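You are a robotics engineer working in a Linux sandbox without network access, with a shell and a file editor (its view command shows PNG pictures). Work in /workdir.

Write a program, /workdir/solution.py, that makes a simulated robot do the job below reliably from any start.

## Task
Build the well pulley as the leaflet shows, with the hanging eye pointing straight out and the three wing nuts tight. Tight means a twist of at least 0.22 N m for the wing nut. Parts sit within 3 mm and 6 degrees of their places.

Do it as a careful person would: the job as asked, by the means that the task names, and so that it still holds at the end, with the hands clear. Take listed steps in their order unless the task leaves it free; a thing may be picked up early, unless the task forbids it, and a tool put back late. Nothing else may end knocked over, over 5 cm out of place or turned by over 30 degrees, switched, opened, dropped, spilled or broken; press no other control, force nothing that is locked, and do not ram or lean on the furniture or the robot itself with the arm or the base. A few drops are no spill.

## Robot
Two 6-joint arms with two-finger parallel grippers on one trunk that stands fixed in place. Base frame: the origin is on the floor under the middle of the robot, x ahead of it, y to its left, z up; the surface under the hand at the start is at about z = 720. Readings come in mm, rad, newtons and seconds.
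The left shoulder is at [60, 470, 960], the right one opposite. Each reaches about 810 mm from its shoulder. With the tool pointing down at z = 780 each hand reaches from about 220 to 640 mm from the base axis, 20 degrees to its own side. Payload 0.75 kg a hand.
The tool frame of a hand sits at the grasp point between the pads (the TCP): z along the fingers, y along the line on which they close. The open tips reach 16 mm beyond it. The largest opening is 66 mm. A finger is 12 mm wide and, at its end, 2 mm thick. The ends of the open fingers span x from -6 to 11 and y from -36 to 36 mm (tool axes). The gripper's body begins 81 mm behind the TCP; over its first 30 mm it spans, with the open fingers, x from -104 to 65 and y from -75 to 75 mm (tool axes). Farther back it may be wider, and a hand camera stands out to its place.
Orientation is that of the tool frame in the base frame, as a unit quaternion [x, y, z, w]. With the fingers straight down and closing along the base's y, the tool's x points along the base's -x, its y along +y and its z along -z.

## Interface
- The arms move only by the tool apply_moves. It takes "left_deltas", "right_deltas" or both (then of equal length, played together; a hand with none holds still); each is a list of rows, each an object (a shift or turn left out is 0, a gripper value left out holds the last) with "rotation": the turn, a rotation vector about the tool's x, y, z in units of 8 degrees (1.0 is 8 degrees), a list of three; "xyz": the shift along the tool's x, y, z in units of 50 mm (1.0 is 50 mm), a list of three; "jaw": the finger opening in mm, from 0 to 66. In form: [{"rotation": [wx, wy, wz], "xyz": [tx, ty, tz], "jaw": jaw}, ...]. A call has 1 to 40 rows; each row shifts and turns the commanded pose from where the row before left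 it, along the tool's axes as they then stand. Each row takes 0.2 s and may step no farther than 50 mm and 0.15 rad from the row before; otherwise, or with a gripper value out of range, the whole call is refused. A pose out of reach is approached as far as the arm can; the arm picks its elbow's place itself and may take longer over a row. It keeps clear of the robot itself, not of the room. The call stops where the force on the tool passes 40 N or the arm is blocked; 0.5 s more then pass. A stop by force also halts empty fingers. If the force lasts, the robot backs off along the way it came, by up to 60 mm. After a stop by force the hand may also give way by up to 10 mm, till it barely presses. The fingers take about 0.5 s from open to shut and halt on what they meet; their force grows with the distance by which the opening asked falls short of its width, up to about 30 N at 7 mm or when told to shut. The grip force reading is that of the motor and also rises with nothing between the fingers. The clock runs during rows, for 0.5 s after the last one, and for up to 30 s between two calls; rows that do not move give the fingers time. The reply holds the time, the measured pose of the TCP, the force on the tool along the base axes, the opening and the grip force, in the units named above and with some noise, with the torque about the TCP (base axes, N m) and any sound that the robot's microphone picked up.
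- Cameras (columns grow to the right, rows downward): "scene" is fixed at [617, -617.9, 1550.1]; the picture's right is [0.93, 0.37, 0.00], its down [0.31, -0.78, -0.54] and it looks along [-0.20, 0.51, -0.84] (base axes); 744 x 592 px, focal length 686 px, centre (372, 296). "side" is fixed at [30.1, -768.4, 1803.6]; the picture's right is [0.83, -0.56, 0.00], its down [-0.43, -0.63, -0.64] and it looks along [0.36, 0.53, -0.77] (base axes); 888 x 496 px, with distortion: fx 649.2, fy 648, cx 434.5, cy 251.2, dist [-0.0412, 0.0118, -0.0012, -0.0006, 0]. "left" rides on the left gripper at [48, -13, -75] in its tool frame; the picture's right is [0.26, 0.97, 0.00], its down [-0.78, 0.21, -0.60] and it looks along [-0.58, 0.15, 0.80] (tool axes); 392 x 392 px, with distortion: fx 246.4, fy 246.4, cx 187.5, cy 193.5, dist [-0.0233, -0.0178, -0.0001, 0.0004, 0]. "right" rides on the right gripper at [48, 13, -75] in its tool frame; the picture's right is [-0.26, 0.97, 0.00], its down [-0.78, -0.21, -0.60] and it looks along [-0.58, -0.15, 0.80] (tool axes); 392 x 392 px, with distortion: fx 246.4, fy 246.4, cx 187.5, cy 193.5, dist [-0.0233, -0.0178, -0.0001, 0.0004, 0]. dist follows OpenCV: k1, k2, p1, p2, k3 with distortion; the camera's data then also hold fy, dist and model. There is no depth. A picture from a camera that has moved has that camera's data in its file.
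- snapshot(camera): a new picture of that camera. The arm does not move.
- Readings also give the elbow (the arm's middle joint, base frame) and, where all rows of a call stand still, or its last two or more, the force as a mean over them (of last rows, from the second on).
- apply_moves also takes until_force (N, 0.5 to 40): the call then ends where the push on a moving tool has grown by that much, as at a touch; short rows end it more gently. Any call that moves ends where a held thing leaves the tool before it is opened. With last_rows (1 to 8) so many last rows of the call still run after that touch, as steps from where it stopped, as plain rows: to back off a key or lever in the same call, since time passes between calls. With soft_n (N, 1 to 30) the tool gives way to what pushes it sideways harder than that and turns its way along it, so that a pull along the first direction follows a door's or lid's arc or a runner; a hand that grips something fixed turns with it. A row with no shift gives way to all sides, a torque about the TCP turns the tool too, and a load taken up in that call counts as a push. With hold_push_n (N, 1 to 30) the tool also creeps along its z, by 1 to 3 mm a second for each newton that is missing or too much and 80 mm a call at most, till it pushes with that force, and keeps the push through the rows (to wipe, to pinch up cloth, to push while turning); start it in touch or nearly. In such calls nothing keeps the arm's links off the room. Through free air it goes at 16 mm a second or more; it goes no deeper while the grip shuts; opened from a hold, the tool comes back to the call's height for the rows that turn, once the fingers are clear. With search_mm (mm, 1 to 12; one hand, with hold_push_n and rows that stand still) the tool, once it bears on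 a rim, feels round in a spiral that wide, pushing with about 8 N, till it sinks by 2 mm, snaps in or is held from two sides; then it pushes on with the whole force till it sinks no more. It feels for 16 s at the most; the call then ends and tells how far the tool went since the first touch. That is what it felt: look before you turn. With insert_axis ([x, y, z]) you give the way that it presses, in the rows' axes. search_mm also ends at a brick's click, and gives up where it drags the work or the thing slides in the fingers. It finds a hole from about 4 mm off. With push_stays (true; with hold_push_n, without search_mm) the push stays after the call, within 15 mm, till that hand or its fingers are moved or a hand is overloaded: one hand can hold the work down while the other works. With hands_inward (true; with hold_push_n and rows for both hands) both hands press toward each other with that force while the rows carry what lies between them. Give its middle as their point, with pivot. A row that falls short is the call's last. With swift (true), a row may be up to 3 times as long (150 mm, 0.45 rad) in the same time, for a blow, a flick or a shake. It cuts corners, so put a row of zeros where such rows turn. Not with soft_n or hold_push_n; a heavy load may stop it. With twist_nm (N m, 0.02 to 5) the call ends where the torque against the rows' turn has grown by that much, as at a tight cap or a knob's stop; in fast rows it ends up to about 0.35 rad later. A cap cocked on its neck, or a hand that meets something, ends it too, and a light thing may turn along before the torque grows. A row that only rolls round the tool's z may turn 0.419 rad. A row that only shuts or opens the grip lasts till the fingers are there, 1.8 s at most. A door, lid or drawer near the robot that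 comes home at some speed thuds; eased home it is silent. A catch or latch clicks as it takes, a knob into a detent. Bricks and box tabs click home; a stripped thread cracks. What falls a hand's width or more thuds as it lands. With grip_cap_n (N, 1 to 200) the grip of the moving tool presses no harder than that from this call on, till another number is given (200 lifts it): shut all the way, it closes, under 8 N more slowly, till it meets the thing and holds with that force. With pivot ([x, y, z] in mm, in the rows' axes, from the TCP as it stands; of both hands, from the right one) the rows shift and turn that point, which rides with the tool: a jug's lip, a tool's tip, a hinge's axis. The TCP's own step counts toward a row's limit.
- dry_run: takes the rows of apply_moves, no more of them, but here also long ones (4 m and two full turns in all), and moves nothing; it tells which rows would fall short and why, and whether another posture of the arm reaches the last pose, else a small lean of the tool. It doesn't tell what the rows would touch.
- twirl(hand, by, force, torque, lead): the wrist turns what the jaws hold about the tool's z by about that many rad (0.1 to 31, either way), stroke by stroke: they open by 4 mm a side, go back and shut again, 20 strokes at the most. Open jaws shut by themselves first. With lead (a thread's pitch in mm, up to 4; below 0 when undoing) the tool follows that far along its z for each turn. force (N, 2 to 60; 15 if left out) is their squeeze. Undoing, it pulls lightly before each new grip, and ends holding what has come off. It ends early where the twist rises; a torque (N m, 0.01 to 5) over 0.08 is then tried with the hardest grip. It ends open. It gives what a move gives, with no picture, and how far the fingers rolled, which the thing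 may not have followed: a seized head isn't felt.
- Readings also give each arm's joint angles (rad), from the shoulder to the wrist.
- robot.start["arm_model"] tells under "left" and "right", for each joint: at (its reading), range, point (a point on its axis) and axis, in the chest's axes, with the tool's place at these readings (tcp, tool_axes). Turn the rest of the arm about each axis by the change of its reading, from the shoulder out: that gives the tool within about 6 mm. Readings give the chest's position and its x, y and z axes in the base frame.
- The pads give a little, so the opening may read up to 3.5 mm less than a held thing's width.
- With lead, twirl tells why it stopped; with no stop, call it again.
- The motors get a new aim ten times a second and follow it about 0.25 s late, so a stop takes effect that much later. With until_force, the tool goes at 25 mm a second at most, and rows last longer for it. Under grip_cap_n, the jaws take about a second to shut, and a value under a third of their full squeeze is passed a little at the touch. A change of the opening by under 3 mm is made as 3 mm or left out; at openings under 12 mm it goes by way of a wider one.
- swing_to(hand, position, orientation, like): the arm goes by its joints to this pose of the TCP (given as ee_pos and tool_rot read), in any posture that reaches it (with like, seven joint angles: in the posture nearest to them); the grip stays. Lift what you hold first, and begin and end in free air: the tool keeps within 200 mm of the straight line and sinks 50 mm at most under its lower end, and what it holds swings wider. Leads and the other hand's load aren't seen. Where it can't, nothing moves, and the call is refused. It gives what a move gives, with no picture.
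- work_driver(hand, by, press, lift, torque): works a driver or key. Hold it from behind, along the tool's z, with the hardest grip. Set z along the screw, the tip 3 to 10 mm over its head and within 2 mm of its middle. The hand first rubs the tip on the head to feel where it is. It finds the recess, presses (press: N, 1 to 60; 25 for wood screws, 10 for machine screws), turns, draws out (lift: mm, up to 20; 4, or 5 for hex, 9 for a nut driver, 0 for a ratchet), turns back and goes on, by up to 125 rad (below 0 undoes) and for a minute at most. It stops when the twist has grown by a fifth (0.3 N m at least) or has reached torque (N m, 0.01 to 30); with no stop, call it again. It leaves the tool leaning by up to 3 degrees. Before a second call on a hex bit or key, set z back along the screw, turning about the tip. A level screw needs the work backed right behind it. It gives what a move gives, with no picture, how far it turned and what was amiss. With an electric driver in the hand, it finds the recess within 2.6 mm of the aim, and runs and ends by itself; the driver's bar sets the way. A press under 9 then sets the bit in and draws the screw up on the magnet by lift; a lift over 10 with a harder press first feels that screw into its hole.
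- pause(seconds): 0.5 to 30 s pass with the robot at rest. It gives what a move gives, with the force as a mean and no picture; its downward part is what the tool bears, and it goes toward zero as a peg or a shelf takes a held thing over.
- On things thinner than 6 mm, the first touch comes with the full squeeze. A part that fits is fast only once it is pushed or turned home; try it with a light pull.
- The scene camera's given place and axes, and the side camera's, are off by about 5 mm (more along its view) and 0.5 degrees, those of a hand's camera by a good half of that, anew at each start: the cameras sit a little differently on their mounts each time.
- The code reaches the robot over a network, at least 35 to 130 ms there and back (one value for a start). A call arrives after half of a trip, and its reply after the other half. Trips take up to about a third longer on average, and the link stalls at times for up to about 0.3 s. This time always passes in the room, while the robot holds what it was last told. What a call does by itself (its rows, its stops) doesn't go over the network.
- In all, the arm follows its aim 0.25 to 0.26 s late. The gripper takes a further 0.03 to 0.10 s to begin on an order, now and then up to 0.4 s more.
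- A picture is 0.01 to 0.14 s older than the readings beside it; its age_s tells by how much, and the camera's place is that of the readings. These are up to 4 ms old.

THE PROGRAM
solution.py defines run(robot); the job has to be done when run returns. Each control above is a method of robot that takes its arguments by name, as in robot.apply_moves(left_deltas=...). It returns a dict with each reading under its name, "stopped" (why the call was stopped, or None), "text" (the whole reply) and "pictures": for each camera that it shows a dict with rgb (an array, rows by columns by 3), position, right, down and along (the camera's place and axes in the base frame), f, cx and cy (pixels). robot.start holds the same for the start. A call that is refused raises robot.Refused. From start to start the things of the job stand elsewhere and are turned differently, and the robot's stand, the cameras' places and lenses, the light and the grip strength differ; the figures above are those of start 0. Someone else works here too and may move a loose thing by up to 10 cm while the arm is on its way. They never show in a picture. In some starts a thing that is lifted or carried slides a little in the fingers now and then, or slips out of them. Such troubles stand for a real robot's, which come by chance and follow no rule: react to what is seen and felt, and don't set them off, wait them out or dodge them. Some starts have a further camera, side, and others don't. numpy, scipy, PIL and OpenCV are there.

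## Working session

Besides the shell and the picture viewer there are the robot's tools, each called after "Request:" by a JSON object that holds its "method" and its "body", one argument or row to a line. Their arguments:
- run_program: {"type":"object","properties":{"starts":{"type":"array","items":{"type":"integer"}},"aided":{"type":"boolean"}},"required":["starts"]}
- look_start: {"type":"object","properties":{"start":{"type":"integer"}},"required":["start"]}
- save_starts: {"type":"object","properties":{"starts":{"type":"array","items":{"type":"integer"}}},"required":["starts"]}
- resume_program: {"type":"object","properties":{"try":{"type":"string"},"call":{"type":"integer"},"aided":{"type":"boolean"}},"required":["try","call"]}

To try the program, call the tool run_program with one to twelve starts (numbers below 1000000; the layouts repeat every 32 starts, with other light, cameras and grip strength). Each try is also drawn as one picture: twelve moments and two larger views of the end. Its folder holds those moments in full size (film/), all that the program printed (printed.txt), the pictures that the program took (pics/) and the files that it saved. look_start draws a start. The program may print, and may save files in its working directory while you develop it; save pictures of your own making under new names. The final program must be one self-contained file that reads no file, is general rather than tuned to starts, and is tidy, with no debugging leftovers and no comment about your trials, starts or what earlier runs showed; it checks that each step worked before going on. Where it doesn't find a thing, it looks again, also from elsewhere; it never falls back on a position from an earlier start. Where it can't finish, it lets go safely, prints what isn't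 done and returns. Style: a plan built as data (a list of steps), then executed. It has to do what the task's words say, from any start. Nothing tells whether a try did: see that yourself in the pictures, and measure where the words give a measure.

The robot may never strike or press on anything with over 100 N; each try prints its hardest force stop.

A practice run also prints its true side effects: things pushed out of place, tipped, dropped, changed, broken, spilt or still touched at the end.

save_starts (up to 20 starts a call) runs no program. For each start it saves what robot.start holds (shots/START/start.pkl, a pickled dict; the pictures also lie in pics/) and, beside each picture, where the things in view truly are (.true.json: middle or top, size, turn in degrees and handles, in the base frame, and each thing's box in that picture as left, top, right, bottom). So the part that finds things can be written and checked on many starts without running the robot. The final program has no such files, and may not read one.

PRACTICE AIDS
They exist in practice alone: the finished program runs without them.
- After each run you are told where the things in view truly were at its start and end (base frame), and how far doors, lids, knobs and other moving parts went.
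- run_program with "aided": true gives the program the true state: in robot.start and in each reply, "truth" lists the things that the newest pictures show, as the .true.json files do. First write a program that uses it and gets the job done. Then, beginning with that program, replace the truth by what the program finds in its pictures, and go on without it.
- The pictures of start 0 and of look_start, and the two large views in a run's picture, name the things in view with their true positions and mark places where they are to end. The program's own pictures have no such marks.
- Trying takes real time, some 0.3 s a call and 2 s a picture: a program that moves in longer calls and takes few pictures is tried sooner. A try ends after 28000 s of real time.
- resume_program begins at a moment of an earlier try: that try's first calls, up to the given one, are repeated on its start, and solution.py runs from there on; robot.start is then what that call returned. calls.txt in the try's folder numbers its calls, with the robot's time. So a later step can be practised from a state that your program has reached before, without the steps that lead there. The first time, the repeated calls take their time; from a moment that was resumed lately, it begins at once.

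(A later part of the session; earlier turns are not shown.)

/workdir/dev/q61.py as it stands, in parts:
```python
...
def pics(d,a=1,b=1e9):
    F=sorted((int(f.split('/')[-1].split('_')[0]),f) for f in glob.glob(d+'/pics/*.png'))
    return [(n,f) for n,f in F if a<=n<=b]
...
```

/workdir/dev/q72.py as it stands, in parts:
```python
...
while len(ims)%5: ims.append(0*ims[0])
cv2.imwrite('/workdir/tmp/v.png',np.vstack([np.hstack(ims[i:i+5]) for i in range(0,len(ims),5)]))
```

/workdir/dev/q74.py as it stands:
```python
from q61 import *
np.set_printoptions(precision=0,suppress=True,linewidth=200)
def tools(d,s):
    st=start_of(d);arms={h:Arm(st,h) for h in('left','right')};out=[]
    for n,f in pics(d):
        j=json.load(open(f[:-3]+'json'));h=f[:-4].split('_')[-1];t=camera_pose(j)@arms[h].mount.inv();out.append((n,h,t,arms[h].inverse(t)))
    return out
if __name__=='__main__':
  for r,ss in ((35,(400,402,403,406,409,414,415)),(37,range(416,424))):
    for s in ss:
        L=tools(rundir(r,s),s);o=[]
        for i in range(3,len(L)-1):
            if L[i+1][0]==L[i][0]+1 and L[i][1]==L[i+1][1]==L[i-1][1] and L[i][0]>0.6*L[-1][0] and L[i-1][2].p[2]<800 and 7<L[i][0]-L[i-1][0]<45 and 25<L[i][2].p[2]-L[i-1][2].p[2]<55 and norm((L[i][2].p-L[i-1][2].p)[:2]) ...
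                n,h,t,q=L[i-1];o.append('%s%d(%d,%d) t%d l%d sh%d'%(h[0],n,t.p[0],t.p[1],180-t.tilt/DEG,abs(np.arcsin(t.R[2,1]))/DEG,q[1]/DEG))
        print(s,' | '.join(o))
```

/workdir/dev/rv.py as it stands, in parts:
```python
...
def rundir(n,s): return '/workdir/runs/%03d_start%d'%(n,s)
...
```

Request:
{"method": "run_program", "body": {
  "starts": [426,427,428,429,431,432,433,452],
  "aided": false
}}

```text
start 426: the program ran to its end; ended at 2714 s after 1645 calls; force stops 0; side effects: none; picture: runs/039_start426/film.png
truly, at the start (base frame, mm): studded strap middle [465.0, -75.0, 753.0], turned -90.0 degrees; nylon washer middle [403.0, -340.0, 739.0], turned -93.0 degrees; nylon washer middle [399.0, -398.0, 739.0], turned -93.0 degrees; brass bush middle [505.0, -264.0, 742.0], turned 178.0 degrees; pulley wheel middle [421.0, 189.0, 742.0], turned -95.0 degrees; spacer sleeve middle [467.0, -257.0, 747.0], turned -95.0 degrees; hanging eye middle [502.0, -417.0, 736.0], turned -142.0 degrees; drilled strap middle [430.0, 304.0, 739.0], turned -5.0 degrees; wing nut middle [352.0, -239.0, 728.0], turned 85.0 degrees; wing nut middle [336.0, -336.0, 739.0], turned -93.0 degrees; wing nut middle [426.0, -441.0, 726.0], turned 177.0 degrees; rubber work mat middle [465.0, -75.0, 722.0], turned -90.0 degrees; small parts board middle [408.0, -340.0, 732.0], turned -93.0 degrees; wheel board middle [424.0, 234.0, 729.0], turned -95.0 degrees; leaflet middle [650.0, -60.0, 853.0], turned -90.0 degrees
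truly, at the end (base frame, mm): studded strap middle [423.0, -40.0, 753.0], turned -94.0 degrees; nylon washer middle [422.0, -40.0, 762.0], turned -76.0 degrees; nylon washer middle [422.0, -40.0, 731.0], turned -157.0 degrees; pulley wheel middle [423.0, -40.0, 746.0], turned -168.0 degrees; spacer sleeve middle [428.0, 34.0, 747.0], turned -102.0 degrees; hanging eye middle [415.0, -141.0, 747.0], turned -94.0 degrees; drilled strap middle [423.0, -40.0, 766.0], turned 86.0 degrees; wing nut middle [423.0, -40.0, 778.0], turned 89.0 degrees; wing nut middle [418.0, -114.0, 778.0], turned -56.0 degrees; wing nut middle [428.0, 34.0, 778.0], turned -130.0 degrees; small parts board middle [408.0, -339.0, 732.0], turned -93.0 degrees; wheel board middle [424.0, 234.0, 729.0], turned -95.0 degrees; low wooden stool middle [613.0, 550.0, 790.0], turned -93.0 degrees; blue t-shirt middle [464.0, -706.0, 765.0], its own corners (two of the hem, then the upper outer ends) [[563.0, -750.0, 722.0], [530.0, -731.0, 721.0], [560.0, -666.0, 750.0], [561.0, -681.0, 724.0]], the middle of its top edge [405.0, -684.0, 798.0], 12% lying open
Done: find the kit.
Done: lay the studded strap on the mat.
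Done: put a washer on the middle stud.
Done: put the bush on the middle stud.
Done: put the wheel on the bush.
Done: put the second washer on the middle stud.
Done: put the sleeve on one end stud.
Done: put the eye on the other end stud.
Done: put the drilled strap on the studs.
Done: bring the drilled strap right down.
Done: point the eye straight out.
Done: run a wing nut down over the eye.
Done: run a wing nut down over the wheel.
  the fingers shut to 10.2 mm on the nut
Done: run a wing nut down over the sleeve.
Done: see that the eye still points straight out.
The nut has taken a twist of 1.20 N m.
Done: tighten the nut over the eye.
The nut has taken a twist of 1.21 N m.
Done: tighten the nut over the sleeve.
Done: take up the slack under the middle nut.
The pulley has been slid by 56 mm toward the left hand.
The nut has taken a twist of 0.39 N m.
Done: tighten the nut over the wheel.
Done: check the pulley.

start 427: the program ran to its end; ended at 2617 s after 1648 calls; force stops 0; side effects: none; picture: runs/039_start427/film.png
truly, at the start (base frame, mm): studded strap middle [451.0, -48.0, 753.0], turned -89.0 degrees; nylon washer middle [410.0, -290.0, 739.0], turned -90.0 degrees; nylon washer middle [410.0, -348.0, 739.0], turned -90.0 degrees; brass bush middle [519.0, -247.0, 742.0], turned -16.0 degrees; pulley wheel middle [436.0, 228.0, 742.0], turned 20.0 degrees; spacer sleeve middle [285.0, -350.0, 728.0], turned -88.0 degrees; hanging eye middle [466.0, -372.0, 736.0], turned 95.0 degrees; drilled strap middle [424.0, 350.0, 739.0], turned -4.0 degrees; wing nut middle [295.0, -230.0, 726.0], turned -84.0 degrees; wing nut middle [345.0, -405.0, 726.0], turned 7.0 degrees; wing nut middle [541.0, -342.0, 726.0], turned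 -172.0 degrees; rubber work mat middle [451.0, -48.0, 722.0], turned -89.0 degrees; small parts board middle [415.0, -290.0, 732.0], turned -90.0 degrees; leaflet middle [650.0, -10.0, 853.0], turned -90.0 degrees; wheel board middle [419.0, 280.0, 729.0], turned -94.0 degrees; blue t-shirt middle [464.0, -656.0, 765.0], its own corners (two of the hem, then the upper outer ends) [[563.0, -700.0, 722.0], [530.0, -681.0, 721.0], [560.0, -616.0, 750.0], [561.0, -631.0, 724.0]], the middle of its top edge [405.0, -634.0, 798.0], 12% lying open
truly, at the end (base frame, mm): studded strap middle [390.0, -79.0, 753.0], turned -102.0 degrees; nylon washer middle [390.0, -79.0, 731.0], turned -19.0 degrees; nylon washer middle [390.0, -79.0, 762.0], turned 32.0 degrees; pulley wheel middle [391.0, -79.0, 746.0], turned 16.0 degrees; spacer sleeve middle [406.0, -6.0, 747.0], turned 166.0 degrees; hanging eye middle [369.0, -178.0, 747.0], turned -102.0 degrees; drilled strap middle [391.0, -79.0, 766.0], turned 78.0 degrees; wing nut middle [390.0, -79.0, 778.0], turned -136.0 degrees; wing nut middle [406.0, -6.0, 778.0], turned -169.0 degrees; wing nut middle [375.0, -151.0, 778.0], turned -148.0 degrees; small parts board middle [416.0, -290.0, 732.0], turned -90.0 degrees; wheel board middle [417.0, 281.0, 729.0], turned -95.0 degrees; blue t-shirt middle [464.0, -656.0, 765.0], its own corners (two of the hem, then the upper outer ends) [[563.0, -700.0, 722.0], [530.0, -681.0, 721.0], [560.0, -616.0, 750.0], [561.0, -631.0, 724.0]], the middle of its top edge [405.0, -634.0, 798.0], 12% lying open; low wooden stool middle [613.0, 600.0, 790.0], turned -93.0 degrees
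Done: find the kit.
Done: lay the studded strap on the mat.
Done: put a washer on the middle stud.
Done: put the bush on the middle stud.
Done: put the wheel on the bush.
Done: put the second washer on the middle stud.
Done: put the sleeve on one end stud.
Done: put the eye on the other end stud.
Done: put the drilled strap on the studs.
Done: bring the drilled strap right down.
Done: point the eye straight out.
Done: run a wing nut down over the eye.
Done: run a wing nut down over the wheel.
Done: run a wing nut down over the sleeve.
Done: see that the eye still points straight out.
The nut has taken a twist of 1.18 N m.
Done: tighten the nut over the eye.
The nut has taken a twist of 1.31 N m.
Done: tighten the nut over the sleeve.
Done: take up the slack under the middle nut.
  the fingers shut to 11.5 mm on the nut's hub
The nut has taken a twist of 0.39 N m.
Done: tighten the nut over the wheel.
Done: check the pulley.

start 428: the program ran to its end; ended at 2397 s after 1439 calls; force stops 0; side effects: none; picture: runs/039_start428/film.png
truly, at the start (base frame, mm): studded strap middle [515.0, 75.0, 753.0], turned -90.0 degrees; nylon washer middle [460.0, -190.0, 739.0], turned -90.0 degrees; nylon washer middle [460.0, -248.0, 739.0], turned -90.0 degrees; brass bush middle [510.0, -79.0, 728.0], turned 3.0 degrees; pulley wheel middle [486.0, 245.0, 741.0], turned -78.0 degrees; spacer sleeve middle [340.0, -211.0, 728.0], turned -94.0 degrees; hanging eye middle [530.0, -219.0, 745.0], turned -90.0 degrees; drilled strap middle [465.0, 430.0, 739.0], turned 0.0 degrees; wing nut middle [415.0, -128.0, 735.0], turned -64.0 degrees; wing nut middle [524.0, -285.0, 728.0], turned 148.0 degrees; wing nut middle [393.0, -248.0, 739.0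], turned -90.0 degrees; small parts board middle [465.0, -190.0, 732.0], turned -90.0 degrees; rubber work mat middle [515.0, 75.0, 722.0], turned -90.0 degrees; wheel board middle [465.0, 360.0, 729.0], turned -90.0 degrees; blue t-shirt middle [514.0, -556.0, 765.0], its own corners (two of the hem, then the upper outer ends) [[613.0, -600.0, 722.0], [580.0, -581.0, 721.0], [610.0, -516.0, 750.0], [611.0, -531.0, 724.0]], the middle of its top edge [455.0, -534.0, 798.0], 12% lying open; leaflet middle [700.0, 90.0, 853.0], turned -90.0 degrees
truly, at the end (base frame, mm): studded strap middle [467.0, 33.0, 753.0], turned -105.0 degrees; nylon washer middle [468.0, 33.0, 731.0], turned -52.0 degrees; nylon washer middle [468.0, 33.0, 762.0], turned -48.0 degrees; brass bush middle [467.0, 33.0, 746.0], turned -136.0 degrees; pulley wheel middle [468.0, 32.0, 746.0], turned -17.0 degrees; spacer sleeve middle [486.0, 104.0, 747.0], turned 154.0 degrees; hanging eye middle [441.0, -66.0, 747.0], turned -105.0 degrees; drilled strap middle [468.0, 33.0, 766.0], turned 75.0 degrees; wing nut middle [467.0, 33.0, 778.0], turned -18.0 degrees; wing nut middle [486.0, 104.0, 778.0], turned -112.0 degrees; wing nut middle [448.0, -39.0, 778.0], turned 106.0 degrees; wheel board middle [465.0, 360.0, 729.0], turned -90.0 degrees; blue t-shirt middle [514.0, -556.0, 765.0], its own corners (two of the hem, then the upper outer ends) [[613.0, -600.0, 722.0], [580.0, -581.0, 721.0], [610.0, -516.0, 750.0], [611.0, -531.0, 724.0]], the middle of its top edge [455.0, -534.0, 798.0], 12% lying open; small parts board middle [459.0, -185.0, 732.0], turned -90.0 degrees
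Done: find the kit.
Done: lay the studded strap on the mat.
Done: put a washer on the middle stud.
Done: put the bush on the middle stud.
Done: put the wheel on the bush.
Done: put the second washer on the middle stud.
Done: put the sleeve on one end stud.
Done: put the eye on the other end stud.
Done: put the drilled strap on the studs.
Done: bring the drilled strap right down.
Done: point the eye straight out.
Done: run a wing nut down over the eye.
  the fingers shut to 0.0 mm on the nut
Done: run a wing nut down over the wheel.
Done: run a wing nut down over the sleeve.
Done: see that the eye still points straight out.
The nut has taken a twist of 1.20 N m.
Done: tighten the nut over the eye.
The nut has taken a twist of 1.30 N m.
Done: tighten the nut over the sleeve.
Done: take up the slack under the middle nut.
The nut has taken a twist of 0.41 N m.
Done: tighten the nut over the wheel.
Done: check the pulley.

start 429: the program ran to its end; ended at 2551 s after 1674 calls; force stops 0; side effects: none; picture: runs/039_start429/film.png
truly, at the start (base frame, mm): studded strap middle [496.0, -35.0, 753.0], turned -89.0 degrees; nylon washer middle [460.0, -290.0, 739.0], turned -90.0 degrees; nylon washer middle [460.0, -348.0, 739.0], turned -90.0 degrees; brass bush middle [436.0, -239.0, 742.0], turned -157.0 degrees; pulley wheel middle [474.0, 228.0, 742.0], turned 16.0 degrees; spacer sleeve middle [578.0, -239.0, 738.0], turned 65.0 degrees; hanging eye middle [530.0, -319.0, 745.0], turned -90.0 degrees; drilled strap middle [427.0, 349.0, 739.0], turned 6.0 degrees; wing nut middle [354.0, -306.0, 728.0], turned 125.0 degrees; wing nut middle [423.0, -320.0, 735.0], turned 103.0 degrees; wing nut middle [452.0, -403.0, 726.0], turned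 12.0 degrees; rubber work mat middle [496.0, -35.0, 722.0], turned -89.0 degrees; small parts board middle [465.0, -290.0, 732.0], turned -90.0 degrees; wheel board middle [434.0, 280.0, 729.0], turned -84.0 degrees; leaflet middle [700.0, -10.0, 853.0], turned -90.0 degrees
truly, at the end (base frame, mm): studded strap middle [456.0, -17.0, 753.0], turned -107.0 degrees; nylon washer middle [456.0, -17.0, 731.0], turned -77.0 degrees; nylon washer middle [456.0, -16.0, 762.0], turned -49.0 degrees; brass bush middle [456.0, -17.0, 746.0], turned -77.0 degrees; pulley wheel middle [456.0, -17.0, 746.0], turned 57.0 degrees; spacer sleeve middle [477.0, 54.0, 747.0], turned 124.0 degrees; hanging eye middle [426.0, -114.0, 747.0], turned -108.0 degrees; drilled strap middle [456.0, -17.0, 766.0], turned 73.0 degrees; wing nut middle [477.0, 54.0, 778.0], turned -37.0 degrees; wing nut middle [434.0, -88.0, 778.0], turned -67.0 degrees; wing nut middle [456.0, -17.0, 778.0], turned 148.0 degrees; wheel board middle [434.0, 280.0, 729.0], turned -84.0 degrees; small parts board middle [466.0, -289.0, 732.0], turned -90.0 degrees; blue t-shirt middle [513.0, -656.0, 765.0], its own corners (two of the hem, then the upper outer ends) [[613.0, -700.0, 722.0], [580.0, -681.0, 721.0], [610.0, -616.0, 750.0], [610.0, -631.0, 724.0]], the middle of its top edge [455.0, -634.0, 798.0], 12% lying open
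Done: find the kit.
Done: lay the studded strap on the mat.
Done: put a washer on the middle stud.
Done: put the bush on the middle stud.
Done: put the wheel on the bush.
Done: put the second washer on the middle stud.
Done: put the sleeve on one end stud.
Done: put the eye on the other end stud.
Done: put the drilled strap on the studs.
Done: bring the drilled strap right down.
Done: point the eye straight out.
  no grip takes the nut to its stud
Done: run a wing nut down over the eye.
Done: run a wing nut down over the wheel.
  the fingers shut to 0.0 mm on the nut
  no grip takes the nut to its stud
Done: run a wing nut down over the sleeve.
Done: see that the eye still points straight out.
The nut has taken a twist of 1.22 N m.
Done: tighten the nut over the eye.
The nut has taken a twist of 1.31 N m.
Done: tighten the nut over the sleeve.
Done: take up the slack under the middle nut.
The nut has taken a twist of 0.40 N m.
Done: tighten the nut over the wheel.
Done: check the pulley.

start 431: the program ran to its end; ended at 2134 s after 1395 calls; force stops 0; side effects: none; picture: runs/039_start431/film.png
truly, at the start (base frame, mm): studded strap middle [465.0, 75.0, 753.0], turned -90.0 degrees; nylon washer middle [410.0, -190.0, 739.0], turned -90.0 degrees; nylon washer middle [410.0, -248.0, 739.0], turned -90.0 degrees; brass bush middle [432.0, -92.0, 733.0], turned 64.0 degrees; pulley wheel middle [412.0, 326.0, 742.0], turned -76.0 degrees; spacer sleeve middle [492.0, -113.0, 747.0], turned 118.0 degrees; hanging eye middle [480.0, -219.0, 745.0], turned -90.0 degrees; drilled strap middle [385.0, 438.0, 739.0], turned 14.0 degrees; wing nut middle [379.0, -123.0, 735.0], turned 93.0 degrees; wing nut middle [343.0, -190.0, 739.0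], turned -90.0 degrees; wing nut middle [477.0, -299.0, 728.0], turned 95.0 degrees; small parts board middle [415.0, -190.0, 732.0], turned -90.0 degrees; rubber work mat middle [465.0, 75.0, 722.0], turned -90.0 degrees; leaflet middle [650.0, 90.0, 853.0], turned -90.0 degrees
truly, at the end (base frame, mm): studded strap middle [406.0, 77.0, 753.0], turned -99.0 degrees; nylon washer middle [406.0, 77.0, 731.0], turned -24.0 degrees; nylon washer middle [405.0, 78.0, 762.0], turned -17.0 degrees; brass bush middle [405.0, 78.0, 746.0], turned 21.0 degrees; pulley wheel middle [405.0, 78.0, 746.0], turned -159.0 degrees; spacer sleeve middle [417.0, 151.0, 747.0], turned -179.0 degrees; hanging eye middle [389.0, -23.0, 747.0], turned -100.0 degrees; drilled strap middle [406.0, 78.0, 766.0], turned -99.0 degrees; wing nut middle [406.0, 77.0, 778.0], turned -178.0 degrees; wing nut middle [393.0, 4.0, 778.0], turned -159.0 degrees; wing nut middle [418.0, 150.0, 778.0], turned -32.0 degrees; wheel board middle [402.0, 370.0, 729.0], turned -76.0 degrees; blue t-shirt middle [463.0, -556.0, 765.0], its own corners (two of the hem, then the upper outer ends) [[563.0, -600.0, 722.0], [530.0, -581.0, 721.0], [560.0, -516.0, 750.0], [560.0, -531.0, 724.0]], the middle of its top edge [405.0, -534.0, 798.0], 12% lying open; small parts board middle [415.0, -191.0, 732.0], turned -91.0 degrees
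Done: find the kit.
Done: lay the studded strap on the mat.
Done: put a washer on the middle stud.
Done: put the bush on the middle stud.
Done: put the wheel on the bush.
Done: put the second washer on the middle stud.
Done: put the sleeve on one end stud.
Done: put the eye on the other end stud.
Done: put the drilled strap on the studs.
Done: bring the drilled strap right down.
Done: point the eye straight out.
Done: run a wing nut down over the eye.
  the right hand did not get there: stopped in row 3 (right hand): the held thing left the tool; the commanded pose is now the measured one
Done: run a wing nut down over the wheel.
Done: run a wing nut down over the sleeve.
Done: see that the eye still points straight out.
The nut has taken a twist of 1.18 N m.
Done: tighten the nut over the eye.
The nut has taken a twist of 1.40 N m.
Done: tighten the nut over the sleeve.
Done: take up the slack under the middle nut.
The nut has taken a twist of 0.40 N m.
Done: tighten the nut over the wheel.
Done: check the pulley.

start 432: the program ran to its end; ended at 2768 s after 1748 calls; force stops 0; side effects: none; picture: runs/039_start432/film.png
truly, at the start (base frame, mm): studded strap middle [465.0, -75.0, 753.0], turned -90.0 degrees; nylon washer middle [403.0, -340.0, 739.0], turned -89.0 degrees; nylon washer middle [403.0, -398.0, 739.0], turned -89.0 degrees; brass bush middle [330.0, -295.0, 742.0], turned -146.0 degrees; pulley wheel middle [432.0, 165.0, 742.0], turned -90.0 degrees; spacer sleeve middle [369.0, -260.0, 747.0], turned -119.0 degrees; hanging eye middle [530.0, -414.0, 736.0], turned -179.0 degrees; drilled strap middle [432.0, 280.0, 739.0], turned 0.0 degrees; wing nut middle [293.0, -248.0, 728.0], turned -24.0 degrees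; wing nut middle [336.0, -341.0, 739.0], turned -89.0 degrees; wing nut middle [344.0, -411.0, 736.0], turned 160.0 degrees; rubber work mat middle [465.0, -75.0, 722.0], turned -90.0 degrees; small parts board middle [408.0, -339.0, 732.0], turned -89.0 degrees; wheel board middle [432.0, 210.0, 729.0], turned -90.0 degrees; leaflet middle [650.0, -60.0, 853.0], turned -90.0 degrees
truly, at the end (base frame, mm): studded strap middle [422.0, -38.0, 753.0], turned -95.0 degrees; nylon washer middle [423.0, -38.0, 762.0], turned 36.0 degrees; nylon washer middle [423.0, -39.0, 731.0], turned -65.0 degrees; brass bush middle [423.0, -38.0, 746.0], turned -37.0 degrees; pulley wheel middle [423.0, -39.0, 746.0], turned -68.0 degrees; spacer sleeve middle [428.0, 36.0, 747.0], turned -170.0 degrees; hanging eye middle [414.0, -140.0, 747.0], turned -95.0 degrees; drilled strap middle [423.0, -38.0, 766.0], turned 85.0 degrees; wing nut middle [422.0, -38.0, 778.0], turned -127.0 degrees; wing nut middle [416.0, -112.0, 778.0], turned -123.0 degrees; wing nut middle [428.0, 36.0, 778.0], turned -115.0 degrees; small parts board middle [408.0, -341.0, 732.0], turned -89.0 degrees; wheel board middle [431.0, 210.0, 729.0], turned -91.0 degrees; low wooden stool middle [613.0, 550.0, 790.0], turned -93.0 degrees; blue t-shirt middle [464.0, -706.0, 765.0], its own corners (two of the hem, then the upper outer ends) [[563.0, -750.0, 722.0], [530.0, -731.0, 721.0], [560.0, -666.0, 750.0], [561.0, -681.0, 724.0]], the middle of its top edge [405.0, -684.0, 798.0], 12% lying open
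Done: find the kit.
Done: lay the studded strap on the mat.
Done: put a washer on the middle stud.
Done: put the bush on the middle stud.
Done: put the wheel on the bush.
Done: put the second washer on the middle stud.
Done: put the sleeve on one end stud.
Done: put the eye on the other end stud.
Done: put the drilled strap on the studs.
Done: bring the drilled strap right down.
Done: point the eye straight out.
Done: run a wing nut down over the eye.
  the fingers shut to 12.3 mm on the nut
  the fingers shut to 10.0 mm on the nut
Done: run a wing nut down over the wheel.
  the fingers met something on their way to the nut
  the fingers met something on their way to the nut
Done: run a wing nut down over the sleeve.
Done: see that the eye still points straight out.
The nut has taken a twist of 1.24 N m.
Done: tighten the nut over the eye.
The nut has taken a twist of 1.26 N m.
Done: tighten the nut over the sleeve.
Done: take up the slack under the middle nut.
The pulley has been slid by 47 mm toward the left hand.
The nut has taken a twist of 0.41 N m.
Done: tighten the nut over the wheel.
Done: check the pulley.

start 433: the program ran to its end; ended at 2558 s after 1572 calls; force stops 0; side effects: none; picture: runs/039_start433/film.png
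truly, at the start (base frame, mm): studded strap middle [547.0, -39.0, 753.0], turned -83.0 degrees; nylon washer middle [510.0, -290.0, 739.0], turned -90.0 degrees; nylon washer middle [510.0, -348.0, 739.0], turned -90.0 degrees; brass bush middle [411.0, -306.0, 742.0], turned -90.0 degrees; pulley wheel middle [516.0, 246.0, 742.0], turned -91.0 degrees; spacer sleeve middle [398.0, -183.0, 728.0], turned -150.0 degrees; hanging eye middle [631.0, -351.0, 736.0], turned -118.0 degrees; drilled strap middle [519.0, 361.0, 739.0], turned -1.0 degrees; wing nut middle [555.0, -230.0, 735.0], turned 166.0 degrees; wing nut middle [443.0, -290.0, 739.0], turned -90.0 degrees; wing nut middle [460.0, -348.0, 735.0], turned -54.0 degrees; rubber work mat middle [547.0, -39.0, 722.0], turned -83.0 degrees; small parts board middle [515.0, -290.0, 732.0], turned -90.0 degrees; wheel board middle [517.0, 291.0, 729.0], turned -91.0 degrees; leaflet middle [750.0, -10.0, 853.0], turned -90.0 degrees
truly, at the end (base frame, mm): studded strap middle [498.0, -34.0, 753.0], turned -95.0 degrees; nylon washer middle [498.0, -34.0, 762.0], turned -37.0 degrees; nylon washer middle [498.0, -34.0, 731.0], turned -36.0 degrees; brass bush middle [498.0, -34.0, 746.0], turned 170.0 degrees; pulley wheel middle [498.0, -35.0, 746.0], turned 170.0 degrees; spacer sleeve middle [505.0, 39.0, 747.0], turned -14.0 degrees; hanging eye middle [489.0, -136.0, 747.0], turned -94.0 degrees; drilled strap middle [499.0, -35.0, 766.0], turned 85.0 degrees; wing nut middle [498.0, -34.0, 778.0], turned -24.0 degrees; wing nut middle [491.0, -108.0, 778.0], turned -140.0 degrees; wing nut middle [505.0, 39.0, 778.0], turned -145.0 degrees; small parts board middle [515.0, -290.0, 732.0],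 turned -90.0 degrees; wheel board middle [518.0, 291.0, 729.0], turned -91.0 degrees; blue t-shirt middle [564.0, -656.0, 765.0], its own corners (two of the hem, then the upper outer ends) [[663.0, -700.0, 722.0], [630.0, -681.0, 721.0], [660.0, -616.0, 750.0], [661.0, -631.0, 724.0]], the middle of its top edge [505.0, -634.0, 798.0], 12% lying open
Done: find the kit.
Done: lay the studded strap on the mat.
Done: put a washer on the middle stud.
  the right hand did not get there: stopped in row 7 (right hand): the held thing left the tool; the commanded pose is now the measured one
Done: put the bush on the middle stud.
Done: put the wheel on the bush.
Done: put the second washer on the middle stud.
Done: put the sleeve on one end stud.
Done: put the eye on the other end stud.
Done: put the drilled strap on the studs.
Done: bring the drilled strap right down.
Done: point the eye straight out.
Done: run a wing nut down over the eye.
Done: run a wing nut down over the wheel.
Done: run a wing nut down over the sleeve.
Done: see that the eye still points straight out.
The nut has taken a twist of 1.37 N m.
Done: tighten the nut over the eye.
The nut has taken a twist of 1.17 N m.
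Done: tighten the nut over the sleeve.
Done: take up the slack under the middle nut.
The nut has taken a twist of 0.45 N m.
Done: tighten the nut over the wheel.
Done: check the pulley.

start 452: the program ran to its end; ended at 2558 s after 1632 calls; force stops 0; side effects: none; picture: runs/039_start452/film.png
truly, at the start (base frame, mm): studded strap middle [554.0, -31.0, 753.0], turned -90.0 degrees; nylon washer middle [510.0, -290.0, 739.0], turned -90.0 degrees; nylon washer middle [510.0, -348.0, 739.0], turned -90.0 degrees; brass bush middle [399.0, -178.0, 728.0], turned 25.0 degrees; pulley wheel middle [531.0, 213.0, 742.0], turned -90.0 degrees; spacer sleeve middle [595.0, -250.0, 747.0], turned -110.0 degrees; hanging eye middle [580.0, -319.0, 745.0], turned -90.0 degrees; drilled strap middle [531.0, 328.0, 739.0], turned 0.0 degrees; wing nut middle [454.0, -219.0, 735.0], turned -163.0 degrees; wing nut middle [443.0, -290.0, 739.0], turned -90.0 degrees; wing nut middle [443.0, -348.0, 739.0], turned -90.0 degrees; small parts board middle [515.0, -290.0, 732.0], turned -90.0 degrees; rubber work mat middle [554.0, -31.0, 722.0], turned -90.0 degrees; blue t-shirt middle [564.0, -656.0, 765.0], its own corners (two of the hem, then the upper outer ends) [[663.0, -700.0, 722.0], [630.0, -681.0, 721.0], [660.0, -616.0, 750.0], [661.0, -631.0, 724.0]], the middle of its top edge [505.0, -634.0, 798.0], 12% lying open; wheel board middle [531.0, 258.0, 729.0], turned -90.0 degrees; leaflet middle [750.0, -10.0, 853.0], turned -90.0 degrees
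truly, at the end (base frame, mm): studded strap middle [500.0, -36.0, 753.0], turned -95.0 degrees; nylon washer middle [500.0, -35.0, 762.0], turned -44.0 degrees; brass bush middle [500.0, -36.0, 746.0], turned -143.0 degrees; pulley wheel middle [500.0, -36.0, 746.0], turned -173.0 degrees; spacer sleeve middle [507.0, 38.0, 747.0], turned -127.0 degrees; hanging eye middle [491.0, -137.0, 747.0], turned -95.0 degrees; drilled strap middle [501.0, -36.0, 766.0], turned -95.0 degrees; wing nut middle [507.0, 38.0, 778.0], turned -131.0 degrees; wing nut middle [500.0, -36.0, 778.0], turned 175.0 degrees; wing nut middle [494.0, -109.0, 778.0], turned -80.0 degrees; small parts board middle [515.0, -290.0, 732.0], turned -90.0 degrees; wheel board middle [530.0, 258.0, 729.0], turned -90.0 degrees; blue t-shirt middle [564.0, -656.0, 765.0], its own corners (two of the hem, then the upper outer ends) [[663.0, -700.0, 722.0], [630.0, -681.0, 721.0], [660.0, -616.0, 750.0], [661.0, -631.0, 724.0]], the middle of its top edge [505.0, -634.0, 798.0], 12% lying open
Done: find the kit.
Done: lay the studded strap on the mat.
Done: put a washer on the middle stud.
Done: put the bush on the middle stud.
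Done: put the wheel on the bush.
Done: put the second washer on the middle stud.
Done: put the sleeve on one end stud.
Done: put the eye on the other end stud.
Done: put the drilled strap on the studs.
Done: bring the drilled strap right down.
Done: point the eye straight out.
Done: run a wing nut down over the eye.
Done: run a wing nut down over the wheel.
Done: run a wing nut down over the sleeve.
Done: see that the eye still points straight out.
The nut has taken a twist of 1.16 N m.
Done: tighten the nut over the eye.
  the fingers shut to 0.0 mm on the nut's hub
The nut has taken a twist of 1.22 N m.
Done: tighten the nut over the sleeve.
Done: take up the slack under the middle nut.
The nut has taken a twist of 0.40 N m.
Done: tighten the nut over the wheel.
Done: check the pulley.
```

```bash
cd /workdir/dev; cat > q78.py <<'E'
from q74 import *
rows=[]
for s in (426,427,452):
    d=rundir(39,s);L=tools(d,s);P=dict(pics(d))
    # the left hand's first pictures over the middle stud, with the wheel in it, and those just before
    first=next(i for i,(n,h,t,q) in enumerate(L) if i>20 and h=='left' and t.p[1]>120 and t.p[2]<790)
    near=[n for n,h,t,q in L[:first] if h=='right' and t.p[1]>-130 and t.p[2]<850]
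    gaps=[i for i in range(1,len(near)) if near[i]-near[i-1]>25]
    pick=[near[gaps[-1]-1] if gaps else near[0],near[-1]]
    over=[n for n,h,t,q in L[first:first+25] if h=='left' and t.p[1]<30]
    ims=[]
    for n in pick+[over[0],L[-2][0]]:
        im=cv2.imread(P[n]);cv2.putText(im,'%d: %d'%(s,n),(5,20),0,.7,(0,255,255),2);ims.append(im)
    rows.append(np.hstack(ims))
cv2.imwrite('/workdir/tmp/v.png',np.vstack(rows))
ims=[]
for s in (426,427,428,429,431,432,433,452):
    im=cv2.imread(rundir(39,s)+'/film.png');a=cv2.resize(im[0:200,34:286],(420,333));b=cv2.resize(im[600:1000,68:571],(420,333))
    cv2.putText(a,'%d start'%s,(5,325),0,.7,(0,255,255),2);ims.append(np.hstack([a,b]))
cv2.imwrite('/workdir/tmp/w.png',np.vstack([np.hstack(ims[i:i+2]) for i in range(0,8,2)]))
E
python3 q78.py
```

```text
(no output)
```

View /workdir/tmp/v.png

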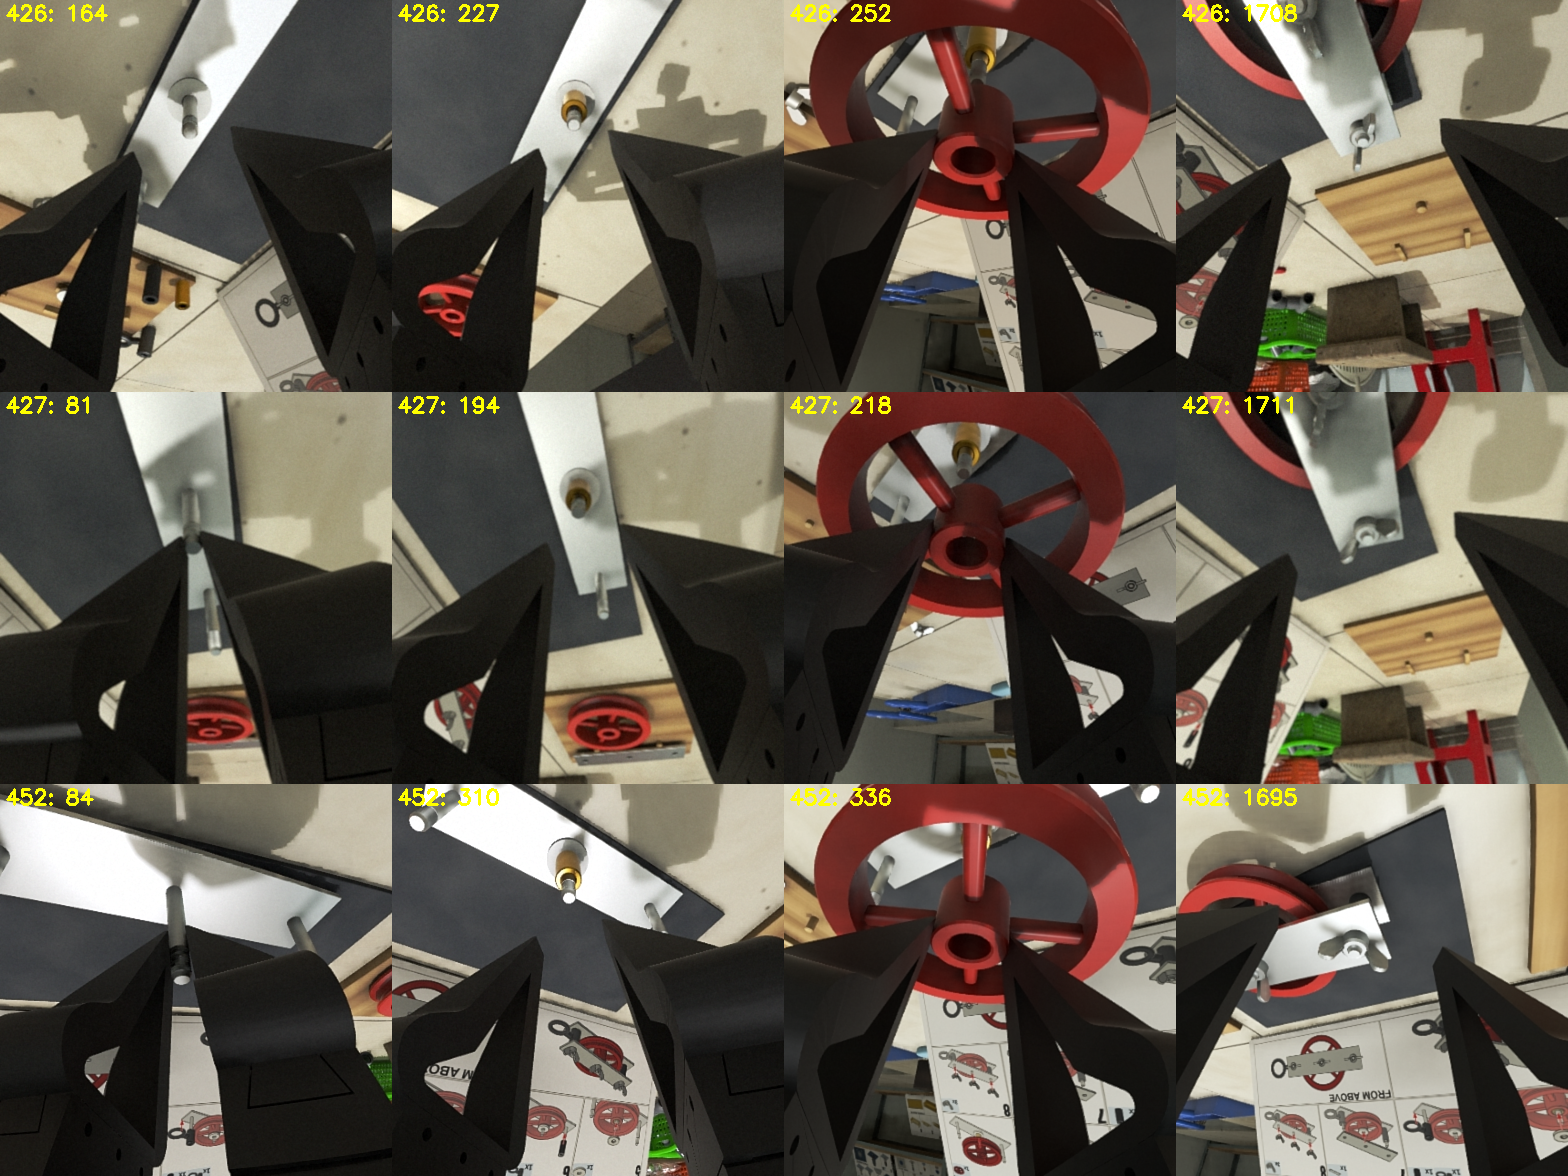

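View /workdir/tmp/w.png

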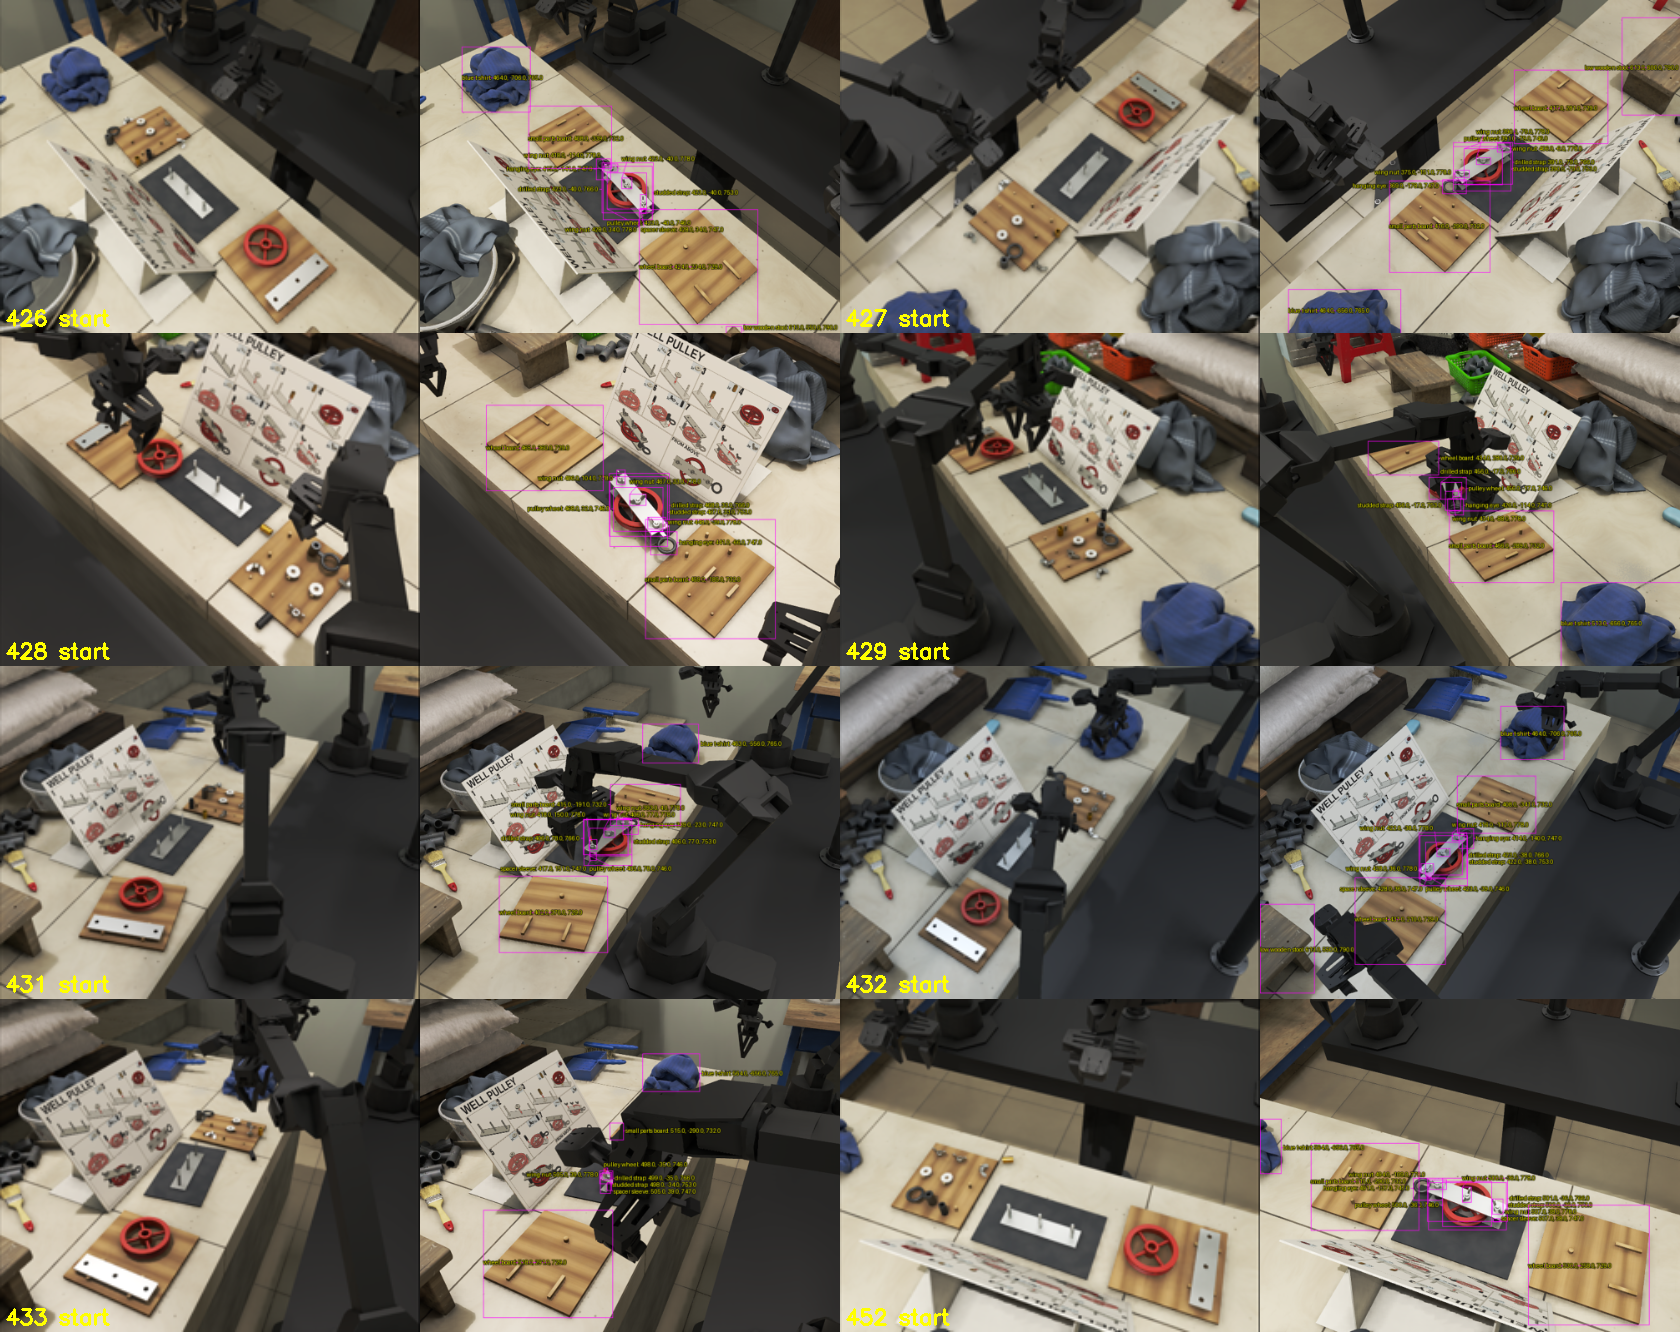

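```bash
cd /workdir; cmp solution.py tmp/solution_038.py && cmp solution.py runs/039_start452/solution.py && echo "solution.py is the version of run 039"; pgrep -af python | head
```

```text
solution.py is the version of run 039
```

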